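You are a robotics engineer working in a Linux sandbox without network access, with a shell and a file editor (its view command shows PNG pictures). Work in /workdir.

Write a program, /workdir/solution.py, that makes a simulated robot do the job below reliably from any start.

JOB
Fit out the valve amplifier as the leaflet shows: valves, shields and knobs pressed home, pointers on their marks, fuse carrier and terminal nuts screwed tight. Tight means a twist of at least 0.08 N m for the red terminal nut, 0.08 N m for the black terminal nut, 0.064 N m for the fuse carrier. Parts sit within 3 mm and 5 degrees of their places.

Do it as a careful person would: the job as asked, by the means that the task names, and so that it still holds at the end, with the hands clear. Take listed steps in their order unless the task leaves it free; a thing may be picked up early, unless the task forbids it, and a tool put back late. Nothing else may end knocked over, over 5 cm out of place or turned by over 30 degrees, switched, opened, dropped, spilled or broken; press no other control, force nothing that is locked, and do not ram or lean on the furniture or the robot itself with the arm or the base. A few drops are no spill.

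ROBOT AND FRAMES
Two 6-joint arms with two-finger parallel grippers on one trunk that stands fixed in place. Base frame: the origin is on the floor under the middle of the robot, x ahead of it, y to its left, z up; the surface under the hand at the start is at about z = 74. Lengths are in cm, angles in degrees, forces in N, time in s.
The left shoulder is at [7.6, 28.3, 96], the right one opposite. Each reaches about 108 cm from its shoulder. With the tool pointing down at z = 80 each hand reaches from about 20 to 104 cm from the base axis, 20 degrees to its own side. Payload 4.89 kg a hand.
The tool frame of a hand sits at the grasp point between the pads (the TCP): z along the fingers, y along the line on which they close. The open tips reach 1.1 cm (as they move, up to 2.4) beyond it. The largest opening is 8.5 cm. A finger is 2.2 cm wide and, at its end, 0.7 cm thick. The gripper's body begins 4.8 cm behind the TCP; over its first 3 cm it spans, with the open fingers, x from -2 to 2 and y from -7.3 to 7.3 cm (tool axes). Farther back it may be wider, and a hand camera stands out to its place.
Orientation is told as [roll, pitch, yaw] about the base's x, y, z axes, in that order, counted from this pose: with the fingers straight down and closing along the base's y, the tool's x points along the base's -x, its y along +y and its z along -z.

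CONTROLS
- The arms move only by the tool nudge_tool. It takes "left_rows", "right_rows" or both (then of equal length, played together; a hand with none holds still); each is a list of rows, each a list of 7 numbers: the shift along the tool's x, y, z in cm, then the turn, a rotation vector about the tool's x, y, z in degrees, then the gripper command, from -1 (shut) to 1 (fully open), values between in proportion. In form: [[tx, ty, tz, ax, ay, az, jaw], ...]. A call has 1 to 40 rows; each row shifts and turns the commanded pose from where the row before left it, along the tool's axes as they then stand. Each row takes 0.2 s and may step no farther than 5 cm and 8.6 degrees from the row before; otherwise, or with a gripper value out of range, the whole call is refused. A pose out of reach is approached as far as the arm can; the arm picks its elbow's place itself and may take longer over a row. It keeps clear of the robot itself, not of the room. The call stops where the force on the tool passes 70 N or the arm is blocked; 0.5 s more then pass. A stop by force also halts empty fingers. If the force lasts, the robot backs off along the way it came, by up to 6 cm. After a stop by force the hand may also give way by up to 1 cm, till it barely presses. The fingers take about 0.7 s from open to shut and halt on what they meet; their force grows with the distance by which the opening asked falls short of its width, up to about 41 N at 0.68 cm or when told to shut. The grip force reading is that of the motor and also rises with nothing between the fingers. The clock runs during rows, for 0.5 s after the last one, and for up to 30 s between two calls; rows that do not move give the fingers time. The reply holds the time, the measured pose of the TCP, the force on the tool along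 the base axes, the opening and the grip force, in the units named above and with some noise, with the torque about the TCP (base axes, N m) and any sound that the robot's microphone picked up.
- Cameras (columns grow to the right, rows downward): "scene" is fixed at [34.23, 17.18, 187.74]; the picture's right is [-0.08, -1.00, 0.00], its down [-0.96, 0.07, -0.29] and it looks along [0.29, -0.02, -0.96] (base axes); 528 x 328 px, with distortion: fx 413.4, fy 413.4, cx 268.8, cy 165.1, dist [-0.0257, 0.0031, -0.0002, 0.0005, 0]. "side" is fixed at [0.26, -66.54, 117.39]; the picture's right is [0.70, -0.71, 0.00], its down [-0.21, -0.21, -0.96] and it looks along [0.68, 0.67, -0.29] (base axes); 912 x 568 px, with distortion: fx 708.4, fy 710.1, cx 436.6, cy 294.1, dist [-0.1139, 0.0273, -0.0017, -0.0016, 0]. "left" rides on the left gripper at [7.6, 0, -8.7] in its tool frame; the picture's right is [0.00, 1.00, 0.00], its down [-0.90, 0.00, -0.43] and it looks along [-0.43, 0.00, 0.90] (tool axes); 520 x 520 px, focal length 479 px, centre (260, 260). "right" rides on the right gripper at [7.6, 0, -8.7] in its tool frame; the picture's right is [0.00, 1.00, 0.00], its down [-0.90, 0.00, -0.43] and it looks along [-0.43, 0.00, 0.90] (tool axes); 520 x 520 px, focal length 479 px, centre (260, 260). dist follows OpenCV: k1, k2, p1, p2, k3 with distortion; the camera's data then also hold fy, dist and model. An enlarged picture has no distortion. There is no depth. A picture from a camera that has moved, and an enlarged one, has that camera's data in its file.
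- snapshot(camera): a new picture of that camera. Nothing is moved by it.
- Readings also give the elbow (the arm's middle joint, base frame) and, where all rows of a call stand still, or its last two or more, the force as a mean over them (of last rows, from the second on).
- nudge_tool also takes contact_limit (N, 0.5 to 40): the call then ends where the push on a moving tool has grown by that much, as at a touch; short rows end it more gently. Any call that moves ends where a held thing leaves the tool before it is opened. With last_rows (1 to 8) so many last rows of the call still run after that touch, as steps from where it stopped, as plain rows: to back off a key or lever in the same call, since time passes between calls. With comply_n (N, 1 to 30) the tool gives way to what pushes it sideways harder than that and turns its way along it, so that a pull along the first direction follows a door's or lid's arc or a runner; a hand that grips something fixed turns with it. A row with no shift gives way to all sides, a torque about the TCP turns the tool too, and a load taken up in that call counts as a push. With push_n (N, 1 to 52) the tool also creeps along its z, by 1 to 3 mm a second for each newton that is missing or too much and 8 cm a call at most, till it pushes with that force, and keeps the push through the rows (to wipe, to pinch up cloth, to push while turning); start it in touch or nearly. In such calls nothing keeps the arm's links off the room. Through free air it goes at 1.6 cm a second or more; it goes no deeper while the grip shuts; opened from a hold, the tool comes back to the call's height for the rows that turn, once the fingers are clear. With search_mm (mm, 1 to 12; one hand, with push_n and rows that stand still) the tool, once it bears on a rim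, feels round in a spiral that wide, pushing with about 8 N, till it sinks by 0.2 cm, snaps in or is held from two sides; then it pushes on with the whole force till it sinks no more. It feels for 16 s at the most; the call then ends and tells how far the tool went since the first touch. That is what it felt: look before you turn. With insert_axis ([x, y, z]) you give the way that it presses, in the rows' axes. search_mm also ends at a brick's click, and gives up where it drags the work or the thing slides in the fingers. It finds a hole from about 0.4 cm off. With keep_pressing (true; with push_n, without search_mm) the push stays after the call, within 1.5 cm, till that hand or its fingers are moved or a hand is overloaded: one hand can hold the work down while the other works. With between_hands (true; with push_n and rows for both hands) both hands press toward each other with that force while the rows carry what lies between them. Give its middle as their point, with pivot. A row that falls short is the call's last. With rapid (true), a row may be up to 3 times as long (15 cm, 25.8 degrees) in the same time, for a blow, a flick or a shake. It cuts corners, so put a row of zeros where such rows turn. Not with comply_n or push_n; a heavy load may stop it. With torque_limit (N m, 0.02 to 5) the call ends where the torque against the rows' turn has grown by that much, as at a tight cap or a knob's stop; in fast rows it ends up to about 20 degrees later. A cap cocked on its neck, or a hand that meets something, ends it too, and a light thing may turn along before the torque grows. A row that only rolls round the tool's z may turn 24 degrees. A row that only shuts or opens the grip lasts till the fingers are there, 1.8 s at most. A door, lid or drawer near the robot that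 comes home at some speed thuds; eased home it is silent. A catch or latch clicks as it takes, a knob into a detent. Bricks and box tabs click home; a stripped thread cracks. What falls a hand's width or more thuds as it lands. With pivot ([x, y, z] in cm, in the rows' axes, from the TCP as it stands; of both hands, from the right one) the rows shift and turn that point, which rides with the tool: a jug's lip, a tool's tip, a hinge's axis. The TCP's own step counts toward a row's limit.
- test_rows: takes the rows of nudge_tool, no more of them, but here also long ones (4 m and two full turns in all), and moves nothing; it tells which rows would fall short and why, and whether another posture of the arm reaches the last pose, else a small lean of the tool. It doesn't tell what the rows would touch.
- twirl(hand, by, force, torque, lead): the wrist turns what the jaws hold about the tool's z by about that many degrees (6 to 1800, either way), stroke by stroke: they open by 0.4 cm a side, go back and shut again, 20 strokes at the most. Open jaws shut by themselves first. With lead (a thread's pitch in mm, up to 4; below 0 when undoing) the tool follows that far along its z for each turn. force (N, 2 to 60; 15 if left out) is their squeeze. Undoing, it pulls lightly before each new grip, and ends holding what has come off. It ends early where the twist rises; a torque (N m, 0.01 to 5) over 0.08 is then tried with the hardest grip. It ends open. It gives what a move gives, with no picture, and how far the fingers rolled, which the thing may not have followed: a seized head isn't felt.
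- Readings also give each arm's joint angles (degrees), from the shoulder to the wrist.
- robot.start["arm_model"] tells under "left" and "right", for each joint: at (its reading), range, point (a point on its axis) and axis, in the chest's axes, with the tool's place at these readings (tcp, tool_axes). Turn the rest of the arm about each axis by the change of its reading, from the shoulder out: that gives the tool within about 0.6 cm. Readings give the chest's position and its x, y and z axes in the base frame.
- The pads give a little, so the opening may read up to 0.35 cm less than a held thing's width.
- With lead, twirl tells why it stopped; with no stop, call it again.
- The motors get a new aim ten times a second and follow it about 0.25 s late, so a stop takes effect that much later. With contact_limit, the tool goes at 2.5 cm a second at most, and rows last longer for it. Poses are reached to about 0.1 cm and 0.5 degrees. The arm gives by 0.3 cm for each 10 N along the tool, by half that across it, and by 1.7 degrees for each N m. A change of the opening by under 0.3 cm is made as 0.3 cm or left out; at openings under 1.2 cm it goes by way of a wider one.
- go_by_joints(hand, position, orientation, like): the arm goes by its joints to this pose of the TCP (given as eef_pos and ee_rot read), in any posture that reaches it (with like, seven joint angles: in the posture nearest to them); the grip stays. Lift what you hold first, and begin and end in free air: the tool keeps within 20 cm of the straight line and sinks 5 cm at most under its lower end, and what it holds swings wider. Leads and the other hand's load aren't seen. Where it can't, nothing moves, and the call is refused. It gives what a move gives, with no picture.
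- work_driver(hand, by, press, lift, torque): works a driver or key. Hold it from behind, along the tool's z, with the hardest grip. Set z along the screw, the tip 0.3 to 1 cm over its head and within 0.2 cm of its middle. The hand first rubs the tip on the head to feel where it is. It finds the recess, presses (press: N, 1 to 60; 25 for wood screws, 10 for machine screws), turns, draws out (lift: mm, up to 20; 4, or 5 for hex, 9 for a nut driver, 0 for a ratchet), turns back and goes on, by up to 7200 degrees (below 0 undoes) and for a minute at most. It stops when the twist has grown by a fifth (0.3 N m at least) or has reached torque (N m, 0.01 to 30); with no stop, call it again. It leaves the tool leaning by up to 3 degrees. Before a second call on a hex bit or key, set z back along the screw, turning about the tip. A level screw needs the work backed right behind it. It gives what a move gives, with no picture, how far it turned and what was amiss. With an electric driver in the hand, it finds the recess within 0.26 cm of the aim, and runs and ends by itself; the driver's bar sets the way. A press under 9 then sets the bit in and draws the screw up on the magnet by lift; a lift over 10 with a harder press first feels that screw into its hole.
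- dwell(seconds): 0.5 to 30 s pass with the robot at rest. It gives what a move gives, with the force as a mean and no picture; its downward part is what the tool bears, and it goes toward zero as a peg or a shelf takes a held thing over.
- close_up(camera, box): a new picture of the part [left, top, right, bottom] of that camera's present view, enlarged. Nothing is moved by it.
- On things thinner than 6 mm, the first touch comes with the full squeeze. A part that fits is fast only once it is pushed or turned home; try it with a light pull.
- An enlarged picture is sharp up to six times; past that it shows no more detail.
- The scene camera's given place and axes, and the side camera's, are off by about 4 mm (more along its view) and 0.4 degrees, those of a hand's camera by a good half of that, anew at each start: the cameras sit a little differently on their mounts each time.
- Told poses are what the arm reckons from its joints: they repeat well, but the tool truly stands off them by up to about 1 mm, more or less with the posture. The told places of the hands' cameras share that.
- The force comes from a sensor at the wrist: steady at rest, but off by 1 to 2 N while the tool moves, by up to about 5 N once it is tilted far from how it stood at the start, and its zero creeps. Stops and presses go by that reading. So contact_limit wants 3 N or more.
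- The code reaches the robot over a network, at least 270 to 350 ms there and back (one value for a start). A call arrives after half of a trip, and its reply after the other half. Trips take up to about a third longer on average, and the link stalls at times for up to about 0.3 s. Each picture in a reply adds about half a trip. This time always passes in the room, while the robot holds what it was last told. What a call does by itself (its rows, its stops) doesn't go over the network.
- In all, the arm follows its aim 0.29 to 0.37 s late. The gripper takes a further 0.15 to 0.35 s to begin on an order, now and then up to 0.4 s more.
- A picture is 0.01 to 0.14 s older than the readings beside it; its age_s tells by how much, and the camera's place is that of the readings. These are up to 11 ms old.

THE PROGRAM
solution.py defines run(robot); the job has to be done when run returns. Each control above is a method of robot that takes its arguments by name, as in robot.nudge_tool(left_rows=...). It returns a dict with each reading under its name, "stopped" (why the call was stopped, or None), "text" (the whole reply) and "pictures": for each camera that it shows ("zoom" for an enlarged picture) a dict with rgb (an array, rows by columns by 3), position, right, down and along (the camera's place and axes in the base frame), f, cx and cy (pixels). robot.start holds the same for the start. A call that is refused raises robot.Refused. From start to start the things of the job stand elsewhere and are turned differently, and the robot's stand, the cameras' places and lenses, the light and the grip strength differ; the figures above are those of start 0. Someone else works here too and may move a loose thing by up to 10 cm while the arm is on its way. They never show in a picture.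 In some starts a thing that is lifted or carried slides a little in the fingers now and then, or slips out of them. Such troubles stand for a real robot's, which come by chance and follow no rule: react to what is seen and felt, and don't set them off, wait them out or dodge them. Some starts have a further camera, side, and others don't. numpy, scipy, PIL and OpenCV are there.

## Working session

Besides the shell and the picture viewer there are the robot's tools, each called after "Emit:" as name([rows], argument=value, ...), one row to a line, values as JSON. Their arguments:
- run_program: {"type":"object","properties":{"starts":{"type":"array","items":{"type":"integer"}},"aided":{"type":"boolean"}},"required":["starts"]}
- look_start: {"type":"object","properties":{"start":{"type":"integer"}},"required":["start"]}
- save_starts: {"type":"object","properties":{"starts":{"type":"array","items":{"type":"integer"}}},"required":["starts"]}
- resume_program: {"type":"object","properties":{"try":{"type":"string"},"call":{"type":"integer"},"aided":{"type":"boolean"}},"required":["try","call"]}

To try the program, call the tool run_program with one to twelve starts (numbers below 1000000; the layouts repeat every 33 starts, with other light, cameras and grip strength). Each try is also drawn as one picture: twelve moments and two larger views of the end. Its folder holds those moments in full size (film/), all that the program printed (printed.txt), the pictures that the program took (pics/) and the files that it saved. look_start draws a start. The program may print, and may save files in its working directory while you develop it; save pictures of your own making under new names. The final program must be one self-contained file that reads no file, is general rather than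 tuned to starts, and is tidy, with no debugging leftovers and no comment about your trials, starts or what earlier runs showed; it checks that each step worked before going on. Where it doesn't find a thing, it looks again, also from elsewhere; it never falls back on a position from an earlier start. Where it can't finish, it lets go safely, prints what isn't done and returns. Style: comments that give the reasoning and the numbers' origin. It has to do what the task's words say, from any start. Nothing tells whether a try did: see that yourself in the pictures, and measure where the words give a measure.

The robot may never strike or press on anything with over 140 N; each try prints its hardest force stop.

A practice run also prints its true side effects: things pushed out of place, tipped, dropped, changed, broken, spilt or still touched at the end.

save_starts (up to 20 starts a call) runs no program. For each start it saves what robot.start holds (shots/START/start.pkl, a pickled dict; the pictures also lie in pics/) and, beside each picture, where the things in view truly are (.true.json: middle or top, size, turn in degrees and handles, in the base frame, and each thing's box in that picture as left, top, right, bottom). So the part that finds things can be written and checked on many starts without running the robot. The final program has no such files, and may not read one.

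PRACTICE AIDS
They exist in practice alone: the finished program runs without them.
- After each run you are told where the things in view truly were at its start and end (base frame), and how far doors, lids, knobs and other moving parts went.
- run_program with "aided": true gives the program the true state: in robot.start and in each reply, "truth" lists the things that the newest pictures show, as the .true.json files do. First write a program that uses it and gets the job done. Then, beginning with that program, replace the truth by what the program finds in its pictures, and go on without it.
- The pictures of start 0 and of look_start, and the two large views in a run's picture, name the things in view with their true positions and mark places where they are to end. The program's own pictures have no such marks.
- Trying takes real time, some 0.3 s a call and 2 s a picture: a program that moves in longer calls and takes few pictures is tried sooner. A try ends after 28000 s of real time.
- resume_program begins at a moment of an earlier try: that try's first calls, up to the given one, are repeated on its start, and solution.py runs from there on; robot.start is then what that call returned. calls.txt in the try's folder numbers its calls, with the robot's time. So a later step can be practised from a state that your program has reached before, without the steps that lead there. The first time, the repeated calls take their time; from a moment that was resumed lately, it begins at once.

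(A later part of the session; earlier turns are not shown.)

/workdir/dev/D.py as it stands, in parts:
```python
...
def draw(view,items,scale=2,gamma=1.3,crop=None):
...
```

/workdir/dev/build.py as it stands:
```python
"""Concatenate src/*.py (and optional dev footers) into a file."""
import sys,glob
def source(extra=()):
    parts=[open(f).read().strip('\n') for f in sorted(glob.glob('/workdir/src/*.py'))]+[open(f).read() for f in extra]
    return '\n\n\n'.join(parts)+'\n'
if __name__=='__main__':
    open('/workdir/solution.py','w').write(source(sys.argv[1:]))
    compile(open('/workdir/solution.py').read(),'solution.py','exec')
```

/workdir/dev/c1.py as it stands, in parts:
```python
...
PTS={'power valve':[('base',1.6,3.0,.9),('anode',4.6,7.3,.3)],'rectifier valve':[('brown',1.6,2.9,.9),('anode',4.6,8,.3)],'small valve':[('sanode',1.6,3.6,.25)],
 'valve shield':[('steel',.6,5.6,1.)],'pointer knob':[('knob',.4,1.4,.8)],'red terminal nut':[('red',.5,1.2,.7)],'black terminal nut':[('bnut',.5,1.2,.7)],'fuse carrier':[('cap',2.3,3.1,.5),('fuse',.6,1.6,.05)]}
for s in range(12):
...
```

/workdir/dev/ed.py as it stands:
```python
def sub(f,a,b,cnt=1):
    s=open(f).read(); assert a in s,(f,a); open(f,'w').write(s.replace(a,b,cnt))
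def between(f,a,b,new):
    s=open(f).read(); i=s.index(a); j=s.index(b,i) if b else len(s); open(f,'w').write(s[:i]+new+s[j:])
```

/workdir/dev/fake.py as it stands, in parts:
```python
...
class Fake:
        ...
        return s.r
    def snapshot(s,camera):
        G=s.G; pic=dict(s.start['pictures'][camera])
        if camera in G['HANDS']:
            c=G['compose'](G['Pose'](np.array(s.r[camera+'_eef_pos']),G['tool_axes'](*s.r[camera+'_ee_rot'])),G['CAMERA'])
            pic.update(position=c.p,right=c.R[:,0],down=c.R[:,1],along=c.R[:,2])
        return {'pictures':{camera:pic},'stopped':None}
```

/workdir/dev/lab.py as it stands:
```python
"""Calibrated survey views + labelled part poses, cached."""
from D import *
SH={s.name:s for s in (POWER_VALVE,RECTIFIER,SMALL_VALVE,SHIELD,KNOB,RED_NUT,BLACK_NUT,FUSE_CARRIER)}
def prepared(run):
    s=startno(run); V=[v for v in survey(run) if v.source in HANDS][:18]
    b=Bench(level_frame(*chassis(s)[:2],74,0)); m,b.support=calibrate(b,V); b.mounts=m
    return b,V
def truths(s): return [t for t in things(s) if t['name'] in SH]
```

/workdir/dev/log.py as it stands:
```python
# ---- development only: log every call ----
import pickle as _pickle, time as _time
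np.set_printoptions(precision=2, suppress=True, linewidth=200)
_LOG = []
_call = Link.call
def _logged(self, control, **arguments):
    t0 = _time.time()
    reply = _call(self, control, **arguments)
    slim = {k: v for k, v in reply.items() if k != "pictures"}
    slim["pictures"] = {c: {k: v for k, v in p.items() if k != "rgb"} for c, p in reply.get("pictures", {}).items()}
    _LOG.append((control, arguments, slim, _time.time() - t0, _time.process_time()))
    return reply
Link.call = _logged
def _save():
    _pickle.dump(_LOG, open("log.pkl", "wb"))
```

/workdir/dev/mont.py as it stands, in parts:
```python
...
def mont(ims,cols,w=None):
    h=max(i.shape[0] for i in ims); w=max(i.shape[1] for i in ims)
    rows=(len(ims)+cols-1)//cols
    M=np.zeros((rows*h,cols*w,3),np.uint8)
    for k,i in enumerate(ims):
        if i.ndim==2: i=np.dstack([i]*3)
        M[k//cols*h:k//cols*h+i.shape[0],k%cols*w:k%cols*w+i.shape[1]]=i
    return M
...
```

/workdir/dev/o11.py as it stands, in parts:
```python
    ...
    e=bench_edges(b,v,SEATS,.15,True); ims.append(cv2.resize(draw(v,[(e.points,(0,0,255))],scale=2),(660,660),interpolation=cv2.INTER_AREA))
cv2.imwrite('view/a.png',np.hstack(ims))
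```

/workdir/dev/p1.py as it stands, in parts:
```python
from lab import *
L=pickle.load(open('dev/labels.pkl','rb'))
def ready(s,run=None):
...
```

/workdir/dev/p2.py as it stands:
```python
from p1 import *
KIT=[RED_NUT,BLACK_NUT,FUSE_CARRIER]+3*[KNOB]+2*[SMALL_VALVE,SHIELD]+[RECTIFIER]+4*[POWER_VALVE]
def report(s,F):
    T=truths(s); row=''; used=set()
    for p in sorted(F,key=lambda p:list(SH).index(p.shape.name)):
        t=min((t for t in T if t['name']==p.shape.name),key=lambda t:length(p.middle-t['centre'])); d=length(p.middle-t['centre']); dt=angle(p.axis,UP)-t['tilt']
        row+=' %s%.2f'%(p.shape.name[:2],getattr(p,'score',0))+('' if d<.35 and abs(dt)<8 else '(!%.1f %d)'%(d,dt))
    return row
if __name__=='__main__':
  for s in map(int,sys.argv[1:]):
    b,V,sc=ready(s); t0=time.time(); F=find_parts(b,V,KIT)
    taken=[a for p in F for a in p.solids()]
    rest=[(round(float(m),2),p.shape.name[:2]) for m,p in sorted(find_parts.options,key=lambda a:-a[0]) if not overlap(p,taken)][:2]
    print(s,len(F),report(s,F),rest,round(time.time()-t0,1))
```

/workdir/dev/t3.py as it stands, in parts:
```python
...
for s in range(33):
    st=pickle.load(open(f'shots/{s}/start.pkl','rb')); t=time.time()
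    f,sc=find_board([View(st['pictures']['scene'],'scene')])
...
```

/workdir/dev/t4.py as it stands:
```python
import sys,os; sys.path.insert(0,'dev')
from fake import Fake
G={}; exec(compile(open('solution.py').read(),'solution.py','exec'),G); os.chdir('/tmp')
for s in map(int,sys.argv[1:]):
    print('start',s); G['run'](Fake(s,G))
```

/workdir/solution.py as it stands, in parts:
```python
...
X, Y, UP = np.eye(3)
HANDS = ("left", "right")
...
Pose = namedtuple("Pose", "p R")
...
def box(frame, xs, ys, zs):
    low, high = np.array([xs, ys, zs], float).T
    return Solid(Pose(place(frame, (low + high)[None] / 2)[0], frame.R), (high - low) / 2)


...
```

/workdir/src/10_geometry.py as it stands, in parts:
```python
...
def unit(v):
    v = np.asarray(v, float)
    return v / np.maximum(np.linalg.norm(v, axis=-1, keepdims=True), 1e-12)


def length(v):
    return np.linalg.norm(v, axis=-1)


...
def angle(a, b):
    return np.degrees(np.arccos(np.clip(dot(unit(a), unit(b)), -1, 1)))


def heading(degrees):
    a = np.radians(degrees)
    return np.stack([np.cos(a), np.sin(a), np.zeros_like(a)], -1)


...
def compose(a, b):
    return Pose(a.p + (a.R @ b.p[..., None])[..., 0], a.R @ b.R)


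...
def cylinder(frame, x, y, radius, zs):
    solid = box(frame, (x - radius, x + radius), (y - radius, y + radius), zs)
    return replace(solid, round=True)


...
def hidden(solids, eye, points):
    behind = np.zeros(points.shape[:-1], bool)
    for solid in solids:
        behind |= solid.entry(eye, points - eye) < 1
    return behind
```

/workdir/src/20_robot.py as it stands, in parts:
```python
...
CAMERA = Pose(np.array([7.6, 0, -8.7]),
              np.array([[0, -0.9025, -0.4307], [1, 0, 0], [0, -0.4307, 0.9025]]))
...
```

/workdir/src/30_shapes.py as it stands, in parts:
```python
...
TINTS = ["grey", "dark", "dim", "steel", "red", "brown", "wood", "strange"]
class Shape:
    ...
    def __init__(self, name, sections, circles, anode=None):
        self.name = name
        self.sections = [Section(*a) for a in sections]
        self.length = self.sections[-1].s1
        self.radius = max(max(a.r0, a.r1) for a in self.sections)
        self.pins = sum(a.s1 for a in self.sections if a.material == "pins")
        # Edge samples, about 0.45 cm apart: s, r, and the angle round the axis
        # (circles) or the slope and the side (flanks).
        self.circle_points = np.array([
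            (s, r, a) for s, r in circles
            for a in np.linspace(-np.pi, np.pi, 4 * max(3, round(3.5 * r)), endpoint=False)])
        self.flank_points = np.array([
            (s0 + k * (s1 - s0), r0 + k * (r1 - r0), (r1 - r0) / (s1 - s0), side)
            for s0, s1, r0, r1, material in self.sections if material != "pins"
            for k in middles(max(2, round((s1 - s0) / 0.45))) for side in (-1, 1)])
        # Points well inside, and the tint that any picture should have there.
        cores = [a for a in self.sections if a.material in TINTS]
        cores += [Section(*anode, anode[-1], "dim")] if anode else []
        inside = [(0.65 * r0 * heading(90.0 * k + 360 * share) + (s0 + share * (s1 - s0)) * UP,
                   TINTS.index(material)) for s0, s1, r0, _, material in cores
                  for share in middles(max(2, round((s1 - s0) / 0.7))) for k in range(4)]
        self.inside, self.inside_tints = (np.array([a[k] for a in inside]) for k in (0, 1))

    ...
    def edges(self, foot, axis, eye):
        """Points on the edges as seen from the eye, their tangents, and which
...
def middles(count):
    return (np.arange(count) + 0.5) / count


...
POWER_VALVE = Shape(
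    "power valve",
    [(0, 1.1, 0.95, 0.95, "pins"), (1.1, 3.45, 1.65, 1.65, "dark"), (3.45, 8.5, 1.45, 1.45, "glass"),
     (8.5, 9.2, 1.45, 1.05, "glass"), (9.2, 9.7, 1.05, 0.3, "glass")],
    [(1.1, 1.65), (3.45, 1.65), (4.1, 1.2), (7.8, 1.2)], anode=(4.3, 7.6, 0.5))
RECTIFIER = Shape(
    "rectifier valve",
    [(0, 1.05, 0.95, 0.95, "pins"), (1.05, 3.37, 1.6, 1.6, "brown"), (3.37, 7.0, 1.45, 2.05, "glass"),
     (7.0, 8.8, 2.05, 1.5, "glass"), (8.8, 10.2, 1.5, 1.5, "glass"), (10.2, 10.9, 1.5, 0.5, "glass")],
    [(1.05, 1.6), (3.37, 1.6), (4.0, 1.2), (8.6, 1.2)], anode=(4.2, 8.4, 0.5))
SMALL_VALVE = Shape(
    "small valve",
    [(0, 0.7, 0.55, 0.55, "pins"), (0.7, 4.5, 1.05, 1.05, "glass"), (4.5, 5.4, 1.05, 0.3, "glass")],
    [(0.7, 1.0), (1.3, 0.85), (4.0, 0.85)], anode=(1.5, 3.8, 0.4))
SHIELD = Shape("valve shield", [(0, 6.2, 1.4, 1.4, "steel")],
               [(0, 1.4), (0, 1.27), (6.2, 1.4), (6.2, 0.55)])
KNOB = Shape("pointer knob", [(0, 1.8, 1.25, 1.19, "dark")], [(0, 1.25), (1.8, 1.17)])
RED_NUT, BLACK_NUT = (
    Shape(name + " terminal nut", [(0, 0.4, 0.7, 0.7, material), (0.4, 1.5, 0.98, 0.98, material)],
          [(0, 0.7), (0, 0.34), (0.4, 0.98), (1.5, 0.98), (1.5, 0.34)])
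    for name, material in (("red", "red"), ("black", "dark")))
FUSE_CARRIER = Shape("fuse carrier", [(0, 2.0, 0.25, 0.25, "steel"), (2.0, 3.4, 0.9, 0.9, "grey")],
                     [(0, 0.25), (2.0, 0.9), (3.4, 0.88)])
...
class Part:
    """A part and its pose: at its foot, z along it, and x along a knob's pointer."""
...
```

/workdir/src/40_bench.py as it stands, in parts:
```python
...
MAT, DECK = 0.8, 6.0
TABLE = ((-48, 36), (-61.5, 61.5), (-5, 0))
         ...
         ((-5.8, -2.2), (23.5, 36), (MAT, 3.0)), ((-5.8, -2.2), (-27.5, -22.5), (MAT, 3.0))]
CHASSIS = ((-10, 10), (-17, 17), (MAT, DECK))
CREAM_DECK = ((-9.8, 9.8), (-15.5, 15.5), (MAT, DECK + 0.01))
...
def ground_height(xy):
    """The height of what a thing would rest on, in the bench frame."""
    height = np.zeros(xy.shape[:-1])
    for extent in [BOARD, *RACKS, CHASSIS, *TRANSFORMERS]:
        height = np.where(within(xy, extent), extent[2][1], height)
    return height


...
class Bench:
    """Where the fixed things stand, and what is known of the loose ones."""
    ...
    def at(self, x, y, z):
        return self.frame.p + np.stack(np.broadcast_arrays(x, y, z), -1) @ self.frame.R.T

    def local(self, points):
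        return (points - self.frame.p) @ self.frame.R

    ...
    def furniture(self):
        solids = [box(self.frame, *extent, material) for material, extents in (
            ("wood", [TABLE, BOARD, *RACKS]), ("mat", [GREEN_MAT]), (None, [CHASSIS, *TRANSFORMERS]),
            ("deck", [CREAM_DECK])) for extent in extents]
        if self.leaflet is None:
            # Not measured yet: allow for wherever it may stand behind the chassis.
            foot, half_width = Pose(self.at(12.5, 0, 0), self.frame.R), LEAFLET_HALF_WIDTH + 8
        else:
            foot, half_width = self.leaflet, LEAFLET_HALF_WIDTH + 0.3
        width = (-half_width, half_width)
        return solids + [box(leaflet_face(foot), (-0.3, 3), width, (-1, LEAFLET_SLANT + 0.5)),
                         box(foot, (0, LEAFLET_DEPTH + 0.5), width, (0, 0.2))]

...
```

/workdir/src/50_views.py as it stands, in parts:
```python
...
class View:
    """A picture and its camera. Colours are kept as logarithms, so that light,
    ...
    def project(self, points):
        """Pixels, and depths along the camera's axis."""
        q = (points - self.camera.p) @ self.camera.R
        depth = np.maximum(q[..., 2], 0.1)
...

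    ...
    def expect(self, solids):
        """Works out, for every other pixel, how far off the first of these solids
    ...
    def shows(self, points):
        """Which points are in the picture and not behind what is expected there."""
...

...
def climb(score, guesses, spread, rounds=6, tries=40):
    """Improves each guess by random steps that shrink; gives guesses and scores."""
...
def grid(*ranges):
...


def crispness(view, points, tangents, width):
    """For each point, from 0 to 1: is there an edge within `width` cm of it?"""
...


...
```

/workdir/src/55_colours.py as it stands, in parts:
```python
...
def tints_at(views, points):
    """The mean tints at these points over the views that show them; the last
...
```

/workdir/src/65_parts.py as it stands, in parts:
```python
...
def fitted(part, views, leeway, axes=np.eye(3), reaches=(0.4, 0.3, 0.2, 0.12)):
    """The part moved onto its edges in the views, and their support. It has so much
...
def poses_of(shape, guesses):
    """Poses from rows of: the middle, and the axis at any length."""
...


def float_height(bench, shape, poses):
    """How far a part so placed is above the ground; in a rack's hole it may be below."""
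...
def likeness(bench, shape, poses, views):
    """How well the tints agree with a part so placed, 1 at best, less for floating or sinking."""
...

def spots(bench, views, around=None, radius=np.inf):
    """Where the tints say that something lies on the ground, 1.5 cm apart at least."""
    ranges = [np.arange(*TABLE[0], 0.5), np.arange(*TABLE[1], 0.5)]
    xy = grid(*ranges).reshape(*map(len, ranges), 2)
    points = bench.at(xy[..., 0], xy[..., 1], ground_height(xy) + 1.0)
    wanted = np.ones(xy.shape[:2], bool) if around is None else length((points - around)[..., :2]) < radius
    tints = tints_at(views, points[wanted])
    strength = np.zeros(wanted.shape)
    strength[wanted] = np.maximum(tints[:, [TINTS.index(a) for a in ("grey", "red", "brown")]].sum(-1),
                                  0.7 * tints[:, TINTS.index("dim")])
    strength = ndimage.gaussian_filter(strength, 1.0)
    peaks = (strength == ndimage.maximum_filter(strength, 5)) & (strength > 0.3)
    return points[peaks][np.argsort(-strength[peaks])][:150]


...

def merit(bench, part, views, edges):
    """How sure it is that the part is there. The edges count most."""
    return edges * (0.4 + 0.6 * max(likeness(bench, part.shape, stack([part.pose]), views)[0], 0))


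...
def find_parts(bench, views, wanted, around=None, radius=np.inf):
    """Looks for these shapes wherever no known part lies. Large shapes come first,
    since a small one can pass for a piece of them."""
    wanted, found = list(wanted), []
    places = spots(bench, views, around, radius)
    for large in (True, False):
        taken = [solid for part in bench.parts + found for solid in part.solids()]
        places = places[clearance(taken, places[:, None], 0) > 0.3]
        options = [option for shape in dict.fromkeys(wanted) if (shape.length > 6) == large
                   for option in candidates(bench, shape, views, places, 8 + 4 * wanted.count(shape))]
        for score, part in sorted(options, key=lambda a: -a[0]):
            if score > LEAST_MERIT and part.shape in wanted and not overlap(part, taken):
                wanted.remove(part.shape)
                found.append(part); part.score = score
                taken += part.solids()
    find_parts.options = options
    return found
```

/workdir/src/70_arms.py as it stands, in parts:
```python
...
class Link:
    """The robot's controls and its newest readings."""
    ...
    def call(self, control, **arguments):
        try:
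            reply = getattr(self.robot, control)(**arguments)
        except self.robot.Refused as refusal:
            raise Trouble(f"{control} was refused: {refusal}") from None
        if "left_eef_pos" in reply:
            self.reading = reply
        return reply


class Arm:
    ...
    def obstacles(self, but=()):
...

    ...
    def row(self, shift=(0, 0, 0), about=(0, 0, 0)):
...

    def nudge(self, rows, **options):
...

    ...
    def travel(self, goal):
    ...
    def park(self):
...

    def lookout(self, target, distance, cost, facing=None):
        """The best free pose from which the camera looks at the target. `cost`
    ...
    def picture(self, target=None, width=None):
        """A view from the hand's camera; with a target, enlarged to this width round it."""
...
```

```bash
cd /workdir && python - <<'E'
import sys; sys.path.insert(0,'dev')
from ed import *
f='src/65_parts.py'
between(f,'def spots(','def merit(','''def outline_score(shape, poses, views, width):
    """The share of a part's edges that have an edge of the pictures within `width`."""
    total, count = 0, 3
    for view in views:
        points, tangents, seen = (a[:, ::2] for a in shape.edges(poses.p, poses.R[..., 2], view.camera.p))
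        seen = seen & view.shows(points)
        total = total + (crispness(view, points, tangents, width) * seen).sum(-1)
        count = count + seen.sum(-1)
    return total / count


def thinned(points, spacing):
    """The numbers of those points that keep this far from all earlier ones."""
    left, kept = np.arange(len(points)), []
    while len(left):
        kept.append(left[0])
        left = left[length(points[left] - points[left[0]]) > spacing]
    return np.array(kept, int)


def spots(bench, views, around=None, radius=np.inf):
    """Points just above the ground where the tints say that something is."""
    xy = grid(np.arange(*TABLE[0], 0.4), np.arange(*TABLE[1], 0.4))
    points = bench.at(*xy.T, ground_height(xy) + 1.1)
    if around is not None:
        points = points[length((points - around)[:, :2]) < radius]
    tints = tints_at(views, points)
    strength = np.maximum(tints[:, [TINTS.index(a) for a in ("grey", "red", "brown")]].sum(-1),
                          0.7 * tints[:, TINTS.index("dim")])
    points = points[np.argsort(-strength)[:min((strength > 0.3).sum(), 5000)]]
    return points[thinned(points, 0.7)]


def resting_guesses(bench, shape, places):
    """For each place, the ways in which a shape can stand there or lie across it."""
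    axes = np.vstack([UP, -UP, heading(middles(24) * 360)])
    guesses = np.dstack(np.broadcast_arrays(*places.T[..., None], *axes.T)).reshape(-1, 6)
    guesses[:, 2] -= float_height(bench, shape, poses_of(shape, guesses))
    guesses = guesses.reshape(len(places), len(axes), 6)
    guesses[ground_height(bench.local(places)) > MAT, 0, 2] -= shape.pins
    return guesses


def nearest_views(views, point, count):
    """The views that show the point in most detail."""
    return sorted((view for view in views if view.shows(point)),
                  key=lambda view: length(view.camera.p - point) / view.f)[:count]


def best_fit(bench, shape, guesses, views):
    """The best fit that these guesses lead to, as (merit, part)."""
    def score(rows):
        poses = poses_of(shape, rows)
        return outline_score(shape, poses, views, 0.17) + 0.4 * likeness(bench, shape, poses, views)

    guesses = guesses[np.argsort(-score(guesses))]
    guesses = guesses[thinned(guesses * [1, 1, 1, 2, 2, 2], 0.9)[:5]]
    guesses, scores = climb(score, guesses, [0.25] * 3 + [0.7 / max(shape.length, 4)] * 3, rounds=4, tries=20)
    fits = [fitted(Part(shape, Pose(*pose)), views, [0.5] * 3 + [0.3] * 3, reaches=(0.25, 0.18, 0.12))
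            for pose in zip(*poses_of(shape, guesses[np.argsort(-scores)[:3]]))]
    return max(((merit(bench, part, views, edges), part) for part, edges in fits), key=lambda a: a[0])


def candidates(bench, shape, views, places, count):
    """The shape fitted at the places whose tints suit it best, as (merit, part)."""
    guesses = resting_guesses(bench, shape, places)
    scores = likeness(bench, shape, poses_of(shape, guesses.reshape(-1, 6)), views).reshape(len(places), -1)
    order = np.argsort(-scores.max(1))
    found = []
    for k in order[thinned(places[order], 0.8 + shape.radius)[:count]]:
        if scores[k].max() > 0.3:
            near = (length(places - places[k]) < 1.3)[:, None] & (scores > scores[k].max() - 0.4)
            found.append(best_fit(bench, shape, guesses[near], nearest_views(views, places[k], 4)))
    return found


''')
sub(f,'''        options = [option for shape in dict.fromkeys(wanted) if (shape.length > 6) == large
                   for option in candidates(bench, shape, views, places, 8 + 4 * wanted.count(shape))]''','''        options = [option for shape in dict.fromkeys(wanted) if (shape.length > 6) == large and len(places)
                   for option in candidates(bench, shape, views, places, 8 + 2 * wanted.count(shape))]''')
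sub(f,"places[:, None], 0) > 0.3]","places[:, None], 0) > 0.2]")
f='src/40_bench.py'
sub(f,'''CHASSIS = (''','''RACK_HOLES = [(6, y, 1.07, 2.2) for y in (23, 30, 37, -25, -32)] + [(-4, 25.5, 0.35, 3.0)]
CHASSIS = (''')
sub(f,'''        if self.leaflet is None:''','''        solids += [cylinder(self.frame, x, y, radius + 0.1, (z - 0.1, z + 0.02)) for x, y, radius, z in RACK_HOLES]
        if self.leaflet is None:''')
E
python dev/p2.py 0 1 2 3 4 5 > /tmp/a & python dev/p2.py 6 7 8 9 10 11 > /tmp/b; wait; cat /tmp/a /tmp/b
```

```text
0 14  po0.51(!0.4 0) po0.50 po0.41(!0.4 1) re0.55 sm0.37(!31.2 98) sm0.34(!12.5 10) va0.63 va0.58 po0.49(!0.1 12) po0.31(!20.3 173) po0.31(!26.0 24) re0.43(!0.4 176) bl0.63 fu0.55 [(0.36, 'fu'), (0.33, 'fu')] 13.8
1 13  po0.52 po0.51 po0.44(!0.4 0) po0.40 re0.53 sm0.45(!26.5 5) sm0.37(!24.9 96) va0.60 va0.53 po0.65 po0.32(!0.1 88) re0.30(!0.2 -12) fu0.52 [(0.32, 'fu'), (0.29, 'fu')] 13.4
2 13  po0.46 po0.46 po0.44 po0.39 re0.40 va0.63 va0.49 po0.65 po0.61 po0.60 re0.42(!0.4 74) bl0.44(!0.4 177) fu0.55 [(0.42, 'fu'), (0.28, 'fu')] 13.8
3 13  po0.51 po0.49 po0.47 re0.51 sm0.29(!14.5 163) va0.62 va0.53 po0.63 po0.62 po0.33(!0.3 87) re0.41(!0.5 174) bl0.64 fu0.58 [(0.45, 'fu'), (0.3, 'fu')] 14.2
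4 14  po0.49 po0.47 po0.42 po0.41(!0.6 0) re0.57 sm0.27(!32.9 3) va0.58 va0.52 po0.66(!0.3 169) po0.59 po0.57(!0.5 169) re0.63 bl0.43 fu0.51 [(0.4, 'bl'), (0.38, 'fu')] 13.6
5 15  po0.42 po0.42 po0.41 po0.37 re0.27(!48.0 173) sm0.33(!12.1 27) sm0.27(!10.5 165) va0.57 va0.54 po0.59 po0.34(!0.4 113) po0.29(!34.2 88) re0.41(!0.4 174) bl0.64 fu0.59 [(0.3, 'fu'), (0.29, 'fu')] 14.1
6 13  po0.48 po0.46 po0.36 po0.34(!0.4 3) re0.46 sm0.44(!18.0 6) sm0.42(!24.2 171) va0.63 va0.52 po0.74 po0.40(!0.3 104) re0.34(!0.6 95) fu0.47 [(0.36, 'fu'), (0.28, 'sm')] 13.6
7 14  po0.50 po0.48 po0.45 po0.43 re0.60 sm0.55(!29.1 9) sm0.26(!17.6 4) va0.61 va0.61 po0.66(!0.1 177) po0.65 po0.65 re0.35(!0.3 77) fu0.54 [(0.3, 'fu'), (0.29, 'fu')] 14.5
8 14  po0.54 po0.52(!0.4 0) po0.44 re0.55 sm0.32(!25.7 108) sm0.27(!17.9 69) va0.66 va0.54 po0.68 po0.66(!0.2 176) po0.65 re0.39(!0.6 167) bl0.42(!0.5 177) fu0.61 [(0.46, 'fu'), (0.32, 'fu')] 13.2
9 13  po0.50 po0.50 po0.45 po0.44 re0.56 va0.66 va0.62 po0.70 po0.39(!0.4 99) po0.38(!0.1 96) re0.37(!0.4 79) bl0.49(!0.4 176) fu0.53 [(0.44, 'fu'), (0.41, 'fu')] 13.2
10 14  po0.49 po0.44 po0.43 po0.42(!0.4 1) re0.54 sm0.43(!18.7 96) sm0.25(!22.7 76) va0.68 va0.48 po0.59 po0.30(!0.1 102) re0.35(!0.9 82) bl0.42(!0.5 177) fu0.48 [(0.32, 'fu'), (0.28, 'fu')] 14.3
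11 15  po0.51 po0.48 po0.45 po0.44 re0.43 sm0.26(!24.8 77) sm0.26(!28.8 4) va0.62 va0.57 po0.60(!0.2 178) po0.38(!0.3 115) po0.34(!0.1 91) re0.41(!0.4 177) bl0.57 fu0.57 [(0.32, 'fu'), (0.29, 'fu')] 14.5
```

```bash
cd /workdir && python - <<'E'
import sys; sys.path.insert(0,'dev')
from ed import *
f='src/65_parts.py'
between(f,'def best_fit(','def candidates(','''def best_fit(bench, shape, guesses, views):
    """The best fit that these guesses lead to, as (merit, part). The best guess that
    stands, the best on its head and a few that lie each get their chance."""
    def score(rows):
        poses = poses_of(shape, rows)
        return outline_score(shape, poses, views, 0.15) + likeness(bench, shape, poses, views)

    guesses = guesses[np.argsort(-score(guesses))]
    lying = guesses[np.abs(guesses[:, 5]) < 0.5]
    guesses = np.vstack([guesses[guesses[:, 5] > 0.5][:1], guesses[guesses[:, 5] < -0.5][:1],
                         lying[thinned(lying[:, 3:], 0.45)[:4]]])
    lies = np.abs(guesses[:, None, 5:]) < 0.5
    spread = np.where(lies, [0.25, 0.25, 0.1, 0.12, 0.12, 0.01 * shape.length], [0.25, 0.25, 0.05, 0, 0, 0])
    guesses, scores = climb(score, guesses, spread, rounds=4, tries=20)
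    fits = [fitted(Part(shape, Pose(*pose)), views, [0.5] * 3 + [0.3] * 3, reaches=(0.3, 0.2, 0.12))
            for pose in zip(*poses_of(shape, guesses[scores > scores.max() - 0.3]))]
    return max(((merit(bench, part, views, edges), part) for part, edges in fits), key=lambda a: a[0])


''')
sub(f,"(scores > scores[k].max() - 0.4)","(scores > scores[k].max() - 0.5)")
sub('src/30_shapes.py',"(0.65 * r0 * heading","(0.8 * r0 * heading")
E
python dev/p2.py 0 1 2 3 4 5 > /tmp/a & python dev/p2.py 6 7 8 9 10 11 > /tmp/b; wait; cat /tmp/a /tmp/b
```

```text
0 12  po0.49 po0.49(!0.4 0) po0.44 re0.49 va0.57 va0.53 po0.63 po0.60 po0.59 re0.64 bl0.60 fu0.55 [(0.34, 'fu'), (0.31, 'fu')] 16.8
1 13  po0.50 po0.48 po0.40 po0.39(!0.5 2) re0.53 va0.57 va0.48 po0.62(!0.2 177) po0.58 po0.57(!0.2 177) re0.35(!0.2 71) bl0.57 fu0.53 [(0.33, 'fu'), (0.27, 'bl')] 15.3
2 13  po0.46 po0.43 po0.43 po0.36 sm0.34(!24.5 104) va0.59 va0.47 po0.62 po0.60 po0.57 re0.75 bl0.56 fu0.54 [(0.35, 'fu'), (0.29, 'fu')] 15.8
3 13  po0.49 po0.44 po0.40(!0.5 4) re0.51 sm0.26(!15.2 178) va0.58 va0.49 po0.66(!0.3 177) po0.58(!0.1 177) po0.56 re0.71 bl0.63 fu0.57 [(0.34, 'fu'), (0.32, 'fu')] 16.3
4 13  po0.48 po0.44 po0.44(!0.6 2) po0.41 re0.56 va0.53 va0.50 po0.64(!0.2 173) po0.59 po0.56 re0.64 bl0.37(!55.6 2) fu0.50 [(0.33, 'bl'), (0.27, 'fu')] 15.8
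5 13  po0.40 po0.40 po0.39 po0.33 sm0.26(!28.3 176) va0.55 va0.50 po0.60 po0.58(!0.1 177) po0.45 re0.64 bl0.60 fu0.57 [(0.36, 'fu'), (0.27, 'fu')] 16.0
6 15  po0.47 po0.46 po0.38 po0.35 re0.46 sm0.27(!20.4 91) sm0.27(!25.0 88) va0.60 va0.52 po0.66 po0.66(!0.1 177) po0.63 re0.63 bl0.59 fu0.49 [(0.34, 'fu'), (0.26, 'sm')] 16.0
7 15  po0.49 po0.45 po0.43 po0.42 re0.59 sm0.62(!29.5 4) sm0.27(!19.7 98) va0.57 va0.57 po0.61(!0.1 177) po0.60 po0.59 re0.78 bl0.73 fu0.52 [(0.41, 'fu'), (0.26, 'fu')] 15.6
8 15  po0.52 po0.51(!0.4 0) po0.44 po0.43 re0.44(!0.0 9) sm0.28(!18.5 97) sm0.25(!25.4 174) va0.62 va0.51 po0.64 po0.61 po0.60(!0.2 175) re0.76 bl0.66 fu0.59 [(0.44, 'fu'), (0.43, 'fu')] 14.8
9 15  po0.49 po0.49 po0.45(!0.4 0) po0.43 re0.55 sm0.36(!24.1 84) sm0.27(!18.7 82) va0.64 va0.62 po0.67(!0.1 176) po0.65 po0.64 re0.77 bl0.69 fu0.52 [(0.35, 'fu'), (0.34, 'fu')] 16.3
10 15  po0.48 po0.44 po0.39(!0.4 1) po0.30(!0.5 -2) re0.56 sm0.35(!9.8 10) sm0.28(!17.6 109) va0.65 va0.46 po0.70(!0.3 178) po0.60 po0.55 re0.62 bl0.59 fu0.48 [(0.41, 'fu'), (0.28, 'fu')] 17.1
11 14  po0.49 po0.47 po0.46 po0.43 re0.53 sm0.39(!23.4 6) va0.60 va0.54 po0.61 po0.59(!0.2 178) po0.58(!0.2 178) re0.60 bl0.56 fu0.56 [(0.31, 'fu'), (0.3, 'fu')] 16.5
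```

```bash
cd /workdir && cat > dev/o12.py <<'E'
from lab import *
import json
L=pickle.load(open('dev/labels.pkl','rb'))
b,V=prepared('runs/008_start0')
def load(f,h):
    p=json.load(open(f[:-4]+'.json')); p['rgb']=cv2.imread(f)[...,::-1]
    v=View(p,h,b.mounts[h]); v.rgb=p['rgb']; v.expect([]); return v
ims=[]
for k,h,name in((2,'left','power valve'),(4,'left','power valve'),(7,'left','rectifier valve'),(9,'left','small valve'),(29,'right','power valve'),(17,'left','fuse carrier')):
    v=load(f'runs/004_start0/pics/{k:03d}_zoom.png',h)
    P=min((Part(SH[n],Pose(*p)) for n,p,_,_ in L[0] if n==name),key=lambda p:length(v.project(p.middle)[0]-v.size/2))
    P,sc=fitted(P,[v],[.1]*3+[.05]*3,reaches=(.2,.12,.08)); print(name,sc,v.size)
    pts,T,seen=P.shape.edges(P.pose.p,P.axis,v.camera.p)
    im=draw(v,[(pts[seen],(0,255,255))],scale=660/v.size[0]); ims.append(im)
cv2.imwrite('view/a.png',mont(ims,3))
E
python dev/o12.py
```

```text
power valve 0.6322266258076413 [520 520]
power valve 0.6880914245817426 [520 520]
rectifier valve 0.6262008753067441 [520 520]
small valve 0.5728917473104216 [520 520]
power valve 0.6684324742954114 [520 520]
fuse carrier 0.6505992085431701 [520 520]
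```

View /workdir/view/a.png

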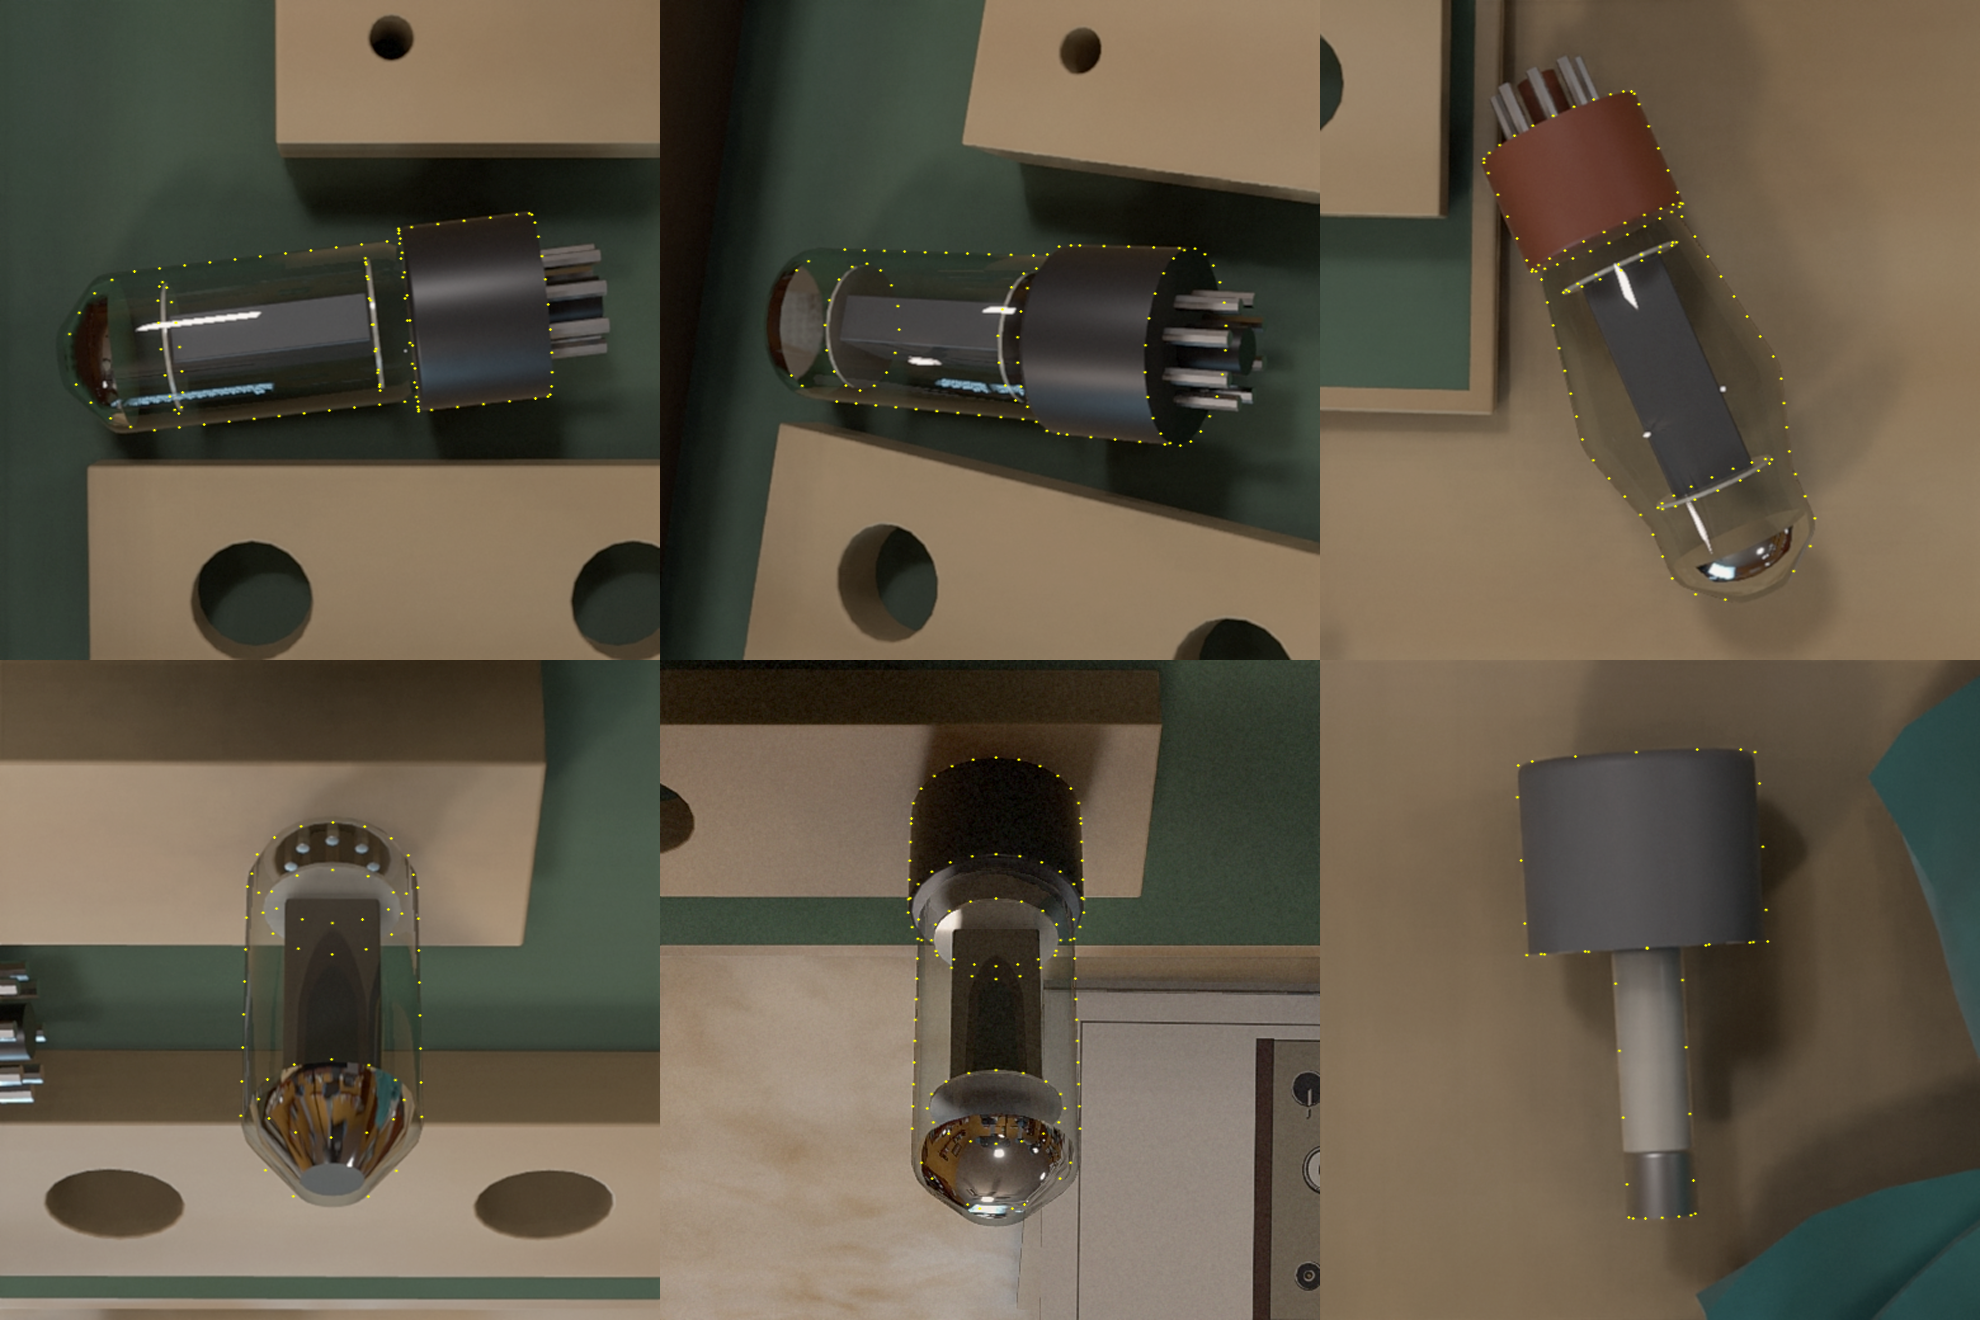

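```bash
cd /workdir && cat > dev/mk7.py <<'E'
from p1 import *
D={}
for s,pick in((0,lambda n,p:True),(5,lambda n,p:n in('rectifier valve','small valve','pointer knob','valve shield')),(4,lambda n,p:n in('black terminal nut','rectifier valve','fuse carrier','valve shield','power valve')),(7,lambda n,p:n in('power valve','small valve','valve shield','pointer knob'))):
    b,V,_=ready(s)
    parts=[(n,p[0].tolist(),p[1].tolist()) for n,p,_,_ in L[s]]
    seen=set(); todo=[]
    for i,(n,p,_,_) in enumerate(L[s]):
        key=(n,abs(p[1][2,2])>.7, p[0][1]>0 if n=='valve shield' else 0)
        if pick(n,p) and key not in seen: seen.add(key); todo.append(i)
    st=pickle.load(open(f'shots/{s}/start.pkl','rb'))
    D[s]=dict(key=list(map(float,st['left_eef_pos'])),frame=(b.frame.p.tolist(),b.frame.R.tolist()),leaflet=(b.leaflet.p.tolist(),b.leaflet.R.tolist()),mounts={h:(m.p.tolist(),m.R.tolist()) for h,m in b.mounts.items()},parts=parts,todo=todo)
    print(s,len(todo))
open('dev/e7data.py','w').write('_D='+repr(D)+'\n')
E
python dev/mk7.py; cat > dev/e7.py <<'E'
def run(robot):
    d = min(_D.values(), key=lambda d: length(np.array(d['key']) - robot.start['left_eef_pos']))
    P = lambda a: Pose(np.array(a[0]), np.array(a[1]))
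    SH = {s.name: s for s in (POWER_VALVE, RECTIFIER, SMALL_VALVE, SHIELD, KNOB, RED_NUT, BLACK_NUT, FUSE_CARRIER)}
    link = Link(robot); bench = Bench(P(d['frame'])); bench.leaflet = P(d['leaflet'])
    bench.parts = [Part(SH[n], P((p, R))) for n, p, R in d['parts']]
    arms = {h: Arm(h, link, bench) for h in HANDS}
    arms['left'].other, arms['right'].other = arms['right'], arms['left']
    for h in HANDS: arms[h].mount = P(d['mounts'][h])
    bench.obstacles0 = bench.obstacles
    bench.obstacles = lambda but=(): bench.obstacles0(but) + [box(bench.frame, (-22, 4), (44, 70), (0, 13)), box(bench.frame, (-20, 10), (-62, -44), (0, 5))]
    n = 0
    for h in HANDS:
        arm = arms[h]; arm.other.park()
        for i in d['todo']:
            part = bench.parts[i]
            if (bench.local(part.middle)[1] > 0) != (h == 'left'): continue
            used = []
            for k in range(6):
                def cost(eyes):
                    e = unit(eyes - part.middle)
                    return sum(np.maximum(55 - angle(e, u), 0) / 12 for u in used) + 0 * e[:, 0] + 3 * hidden(bench.obstacles([part]), part.middle, eyes)
                try:
                    goal = arm.lookout(part.middle, 21, cost); arm.travel(goal)
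                except Trouble as t:
                    continue
                used.append(unit(compose(goal, CAMERA).p - part.middle))
                if n < 6:
                    for _ in range(3): arm.nudge([arm.row()])
                n += 1
                _LOG.append(('note', {'part': i}, {'pictures': {}}))
                arm.picture(part.middle, part.shape.length + 2.5)
    arm.park()
    _save()
E
python dev/build.py dev/log.py dev/e7data.py dev/e7.py && sed -i 's/    def snapshot(s,camera):/    def close_up(s,camera,box): return {"pictures":{"zoom":s.snapshot(camera)["pictures"][camera]},"stopped":None}\n    def snapshot(s,camera):/' dev/fake.py && time python dev/t4.py 0
```

```text
0 10
5 6
4 6
7 6
start 0
real	0m3.035s
user	0m2.884s
sys	0m0.185s
```

Emit:
run_program(starts=[0,4,5,7])

```text
start 0: the program ran to its end; ended at 293 s after 141 calls; force stops 0; side effects: none; picture: runs/009_start0/film.png
truly, at the start (base frame, cm): rectifier valve middle [83.7, 47.1, 75.9], turned 115.0 degrees; power valve middle [74.0, 27.4, 76.4], turned -163.0 degrees; power valve middle [91.2, 35.2, 75.6], turned -39.0 degrees; power valve middle [79.0, -22.0, 79.9], turned -90.0 degrees; power valve middle [83.6, -34.8, 76.4], turned 170.0 degrees; small valve middle [69.0, 36.5, 79.0], turned -90.0 degrees; valve shield middle [61.4, 36.0, 76.2], turned 91.0 degrees; small valve middle [69.0, -22.0, 79.0], turned -90.0 degrees; valve shield middle [76.8, -36.8, 76.2], turned -69.0 degrees; pointer knob middle [56.3, -11.6, 75.7], turned 32.0 degrees; pointer knob middle [50.0, 2.4, 74.9], turned -155.0 degrees; pointer knob middle [60.9, -30.8, 75.7], turned -122.0 degrees; red terminal nut middle [50.6, 27.6, 74.7], turned 7.0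 degrees; black terminal nut middle [61.2, 25.7, 75.5], turned -51.0 degrees; fuse carrier middle [62.6, 47.4, 74.9], turned 93.0 degrees; teal recital t-shirt middle [63.9, 59.0, 77.5], its own corners (two of the hem, then the upper outer ends) [[55.8, 59.5, 74.2], [63.4, 61.3, 74.1], [65.5, 49.1, 74.1], [57.9, 66.3, 74.3]], the middle of its top edge [73.1, 53.7, 74.2], 17% lying open
truly, at the end (base frame, cm): rectifier valve middle [83.7, 47.1, 75.9], turned 115.0 degrees; power valve middle [74.0, 27.4, 76.4], turned -163.0 degrees; power valve middle [91.2, 35.2, 75.6], turned -39.0 degrees; power valve middle [79.0, -22.0, 79.9], turned -90.0 degrees; power valve middle [83.6, -34.8, 76.4], turned 170.0 degrees; small valve middle [69.0, 36.5, 79.0], turned -90.0 degrees; valve shield middle [58.4, 30.2, 76.2], turned -24.0 degrees; small valve middle [69.0, -22.0, 79.0], turned -90.0 degrees; valve shield middle [76.8, -36.8, 76.2], turned -69.0 degrees; pointer knob middle [56.3, -11.6, 75.7], turned 32.0 degrees; pointer knob middle [50.0, 2.4, 74.9], turned -155.0 degrees; pointer knob middle [60.9, -30.8, 75.7], turned -122.0 degrees; red terminal nut middle [50.6, 27.6, 74.7], turned 7.0 degrees; black terminal nut middle [61.2, 25.7, 75.5], turned -51.0 degrees; fuse carrier middle [62.6, 47.4, 74.9], turned 93.0 degrees; yellow patch plug middle [34.7, 70.9, 74.7], turned -90.0 degrees

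start 4: the program ran to its end; ended at 196 s after 93 calls; force stops 0; side effects: none; picture: runs/009_start4/film.png
truly, at the start (base frame, cm): rectifier valve middle [90.1, 25.7, 75.9], turned -156.0 degrees; power valve middle [86.8, 39.8, 75.6], turned 110.0 degrees; power valve middle [74.0, 37.2, 76.4], turned -159.0 degrees; power valve middle [65.0, -48.2, 75.6], turned 112.0 degrees; power valve middle [86.7, -33.7, 76.0], turned -121.0 degrees; small valve middle [69.0, 31.5, 79.0], turned -90.0 degrees; valve shield middle [59.1, 28.7, 76.2], turned 101.0 degrees; small valve middle [69.0, -27.0, 79.0], turned -90.0 degrees; valve shield middle [83.8, -39.2, 76.2], turned 57.0 degrees; pointer knob middle [50.8, -15.3, 74.9], turned -19.0 degrees; pointer knob middle [50.1, -3.1, 74.9], turned 104.0 degrees; pointer knob middle [61.1, -34.4, 75.7], turned -15.0 degrees; red terminal nut middle [53.6, 29.0, 75.5], turned -117.0 degrees; black terminal nut middle [50.0, 4.9, 74.9], turned 91.0 degrees; fuse carrier middle [65.9, 34.5, 75.7], turned -72.0 degrees; amplifier chassis middle [73.0, -2.0, 80.5], turned -90.0 degrees
truly, at the end (base frame, cm): rectifier valve middle [90.1, 25.7, 75.9], turned -156.0 degrees; power valve middle [86.8, 39.8, 75.6], turned 110.0 degrees; power valve middle [74.0, 37.2, 76.4], turned -159.0 degrees; power valve middle [65.0, -48.2, 75.6], turned 112.0 degrees; power valve middle [86.7, -33.7, 76.0], turned -121.0 degrees; small valve middle [69.0, 31.5, 79.0], turned -90.0 degrees; valve shield middle [59.1, 28.7, 76.2], turned 101.0 degrees; small valve middle [69.0, -27.0, 79.0], turned -90.0 degrees; valve shield middle [83.8, -39.2, 76.2], turned 57.0 degrees; pointer knob middle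 [50.8, -15.3, 74.9], turned -19.0 degrees; pointer knob middle [50.1, -3.1, 74.9], turned 104.0 degrees; pointer knob middle [61.1, -34.4, 75.7], turned -15.0 degrees; red terminal nut middle [53.6, 29.0, 75.5], turned -117.0 degrees; black terminal nut middle [50.0, 4.9, 74.9], turned 91.0 degrees; fuse carrier middle [65.9, 34.5, 75.7], turned -72.0 degrees; yellow patch plug middle [34.7, 65.9, 74.7], turned -90.0 degrees

start 5: the program ran to its end; ended at 185 s after 93 calls; force stops 0; side effects: none; picture: runs/009_start5/film.png
truly, at the start (base frame, cm): rectifier valve middle [89.0, 18.0, 80.5], turned -90.0 degrees; power valve middle [97.5, 29.1, 75.6], turned -11.0 degrees; power valve middle [101.2, 13.2, 75.6], turned 144.0 degrees; power valve middle [77.1, -53.4, 76.1], turned 1.0 degrees; power valve middle [97.6, -45.0, 76.0], turned 95.0 degrees; small valve middle [79.0, 21.5, 79.0], turned -90.0 degrees; valve shield middle [64.7, 21.7, 76.2], turned 81.0 degrees; small valve middle [79.0, -37.0, 79.0], turned -90.0 degrees; valve shield middle [90.3, -49.1, 76.2], turned 74.0 degrees; pointer knob middle [60.3, -20.7, 75.2], turned 98.0 degrees; pointer knob middle [63.4, -40.6, 75.7], turned 70.0 degrees; pointer knob middle [71.0, -41.1, 75.7], turned 102.0 degrees; red terminal nut middle [67.3, -0.3, 75.5], turned -145.0 degrees; black terminal nut middle [71.9, 12.1, 75.5], turned 43.0 degrees; fuse carrier middle [82.6, 21.1, 75.7], turned -144.0 degrees
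truly, at the end (base frame, cm): rectifier valve middle [89.0, 18.0, 80.5], turned -90.0 degrees; power valve middle [97.5, 29.1, 75.6], turned -11.0 degrees; power valve middle [101.2, 13.2, 75.6], turned 144.0 degrees; power valve middle [77.1, -53.4, 76.1], turned 1.0 degrees; power valve middle [97.6, -45.0, 76.0], turned 95.0 degrees; small valve middle [79.0, 21.5, 79.0], turned -90.0 degrees; valve shield middle [64.7, 21.7, 76.2], turned 81.0 degrees; small valve middle [79.0, -37.0, 79.0], turned -90.0 degrees; valve shield middle [90.3, -49.1, 76.2], turned 74.0 degrees; pointer knob middle [60.3, -20.7, 75.2], turned 98.0 degrees; pointer knob middle [63.4, -40.6, 75.7], turned 70.0 degrees; pointer knob middle [71.0, -41.1, 75.7], turned 102.0 degrees; red terminal nut middle [67.3, -0.3, 75.5], turned -145.0 degrees; black terminal nut middle [71.9, 12.1, 75.5], turned 43.0 degrees; fuse carrier middle [82.6, 21.1, 75.7], turned -144.0 degrees; yellow patch plug middle [44.7, 55.9, 74.7], turned -90.0 degrees

start 7: the program ran to its end; ended at 190 s after 93 calls; force stops 0; side effects: none; picture: runs/009_start7/film.png
truly, at the start (base frame, cm): rectifier valve middle [95.4, 35.4, 76.2], turned 152.0 degrees; power valve middle [95.6, 17.3, 76.2], turned -89.0 degrees; power valve middle [93.9, 25.3, 79.6], turned 26.0 degrees; power valve middle [97.8, -40.9, 75.6], turned -16.0 degrees; power valve middle [79.4, -36.3, 76.4], turned 175.0 degrees; small valve middle [79.0, 26.5, 79.0], turned -90.0 degrees; valve shield middle [70.8, 20.0, 76.2], turned 11.0 degrees; small valve middle [79.0, -32.0, 79.0], turned -90.0 degrees; valve shield middle [91.3, -44.6, 76.2], turned 96.0 degrees; pointer knob middle [67.7, -7.2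, 75.7], turned -97.0 degrees; pointer knob middle [62.6, -26.1, 75.7], turned 29.0 degrees; pointer knob middle [71.6, -46.4, 75.7], turned -167.0 degrees; red terminal nut middle [68.2, 10.3, 75.5], turned 88.0 degrees; black terminal nut middle [58.0, 6.0, 74.7], turned -73.0 degrees; fuse carrier middle [58.8, 30.2, 74.9], turned -109.0 degrees; amplifier chassis middle [83.0, -7.0, 80.5], turned -90.0 degrees
truly, at the end (base frame, cm): rectifier valve middle [95.4, 35.4, 76.2], turned 152.0 degrees; power valve middle [95.6, 17.3, 76.2], turned -89.0 degrees; power valve middle [93.9, 25.3, 79.6], turned 26.0 degrees; power valve middle [97.8, -40.9, 75.6], turned -16.0 degrees; power valve middle [79.4, -36.1, 76.4], turned 102.0 degrees; small valve middle [79.0, 26.5, 79.0], turned -90.0 degrees; valve shield middle [73.5, 26.5, 76.2], turned 3.0 degrees; small valve middle [79.0, -32.0, 79.0], turned -90.0 degrees; valve shield middle [91.3, -44.3, 76.2], turned 87.0 degrees; pointer knob middle [67.7, -7.2, 75.7], turned -97.0 degrees; pointer knob middle [62.6, -26.1, 75.7], turned 29.0 degrees; pointer knob middle [71.6, -46.4, 75.7], turned -167.0 degrees; red terminal nut middle [68.2, 10.3, 75.5], turned 88.0 degrees; black terminal nut middle [58.0, 6.0, 74.7], turned -73.0 degrees; fuse carrier middle [58.8, 30.2, 74.9], turned -109.0 degrees; yellow patch plug middle [44.7, 60.9, 74.7], turned -90.0 degrees
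```

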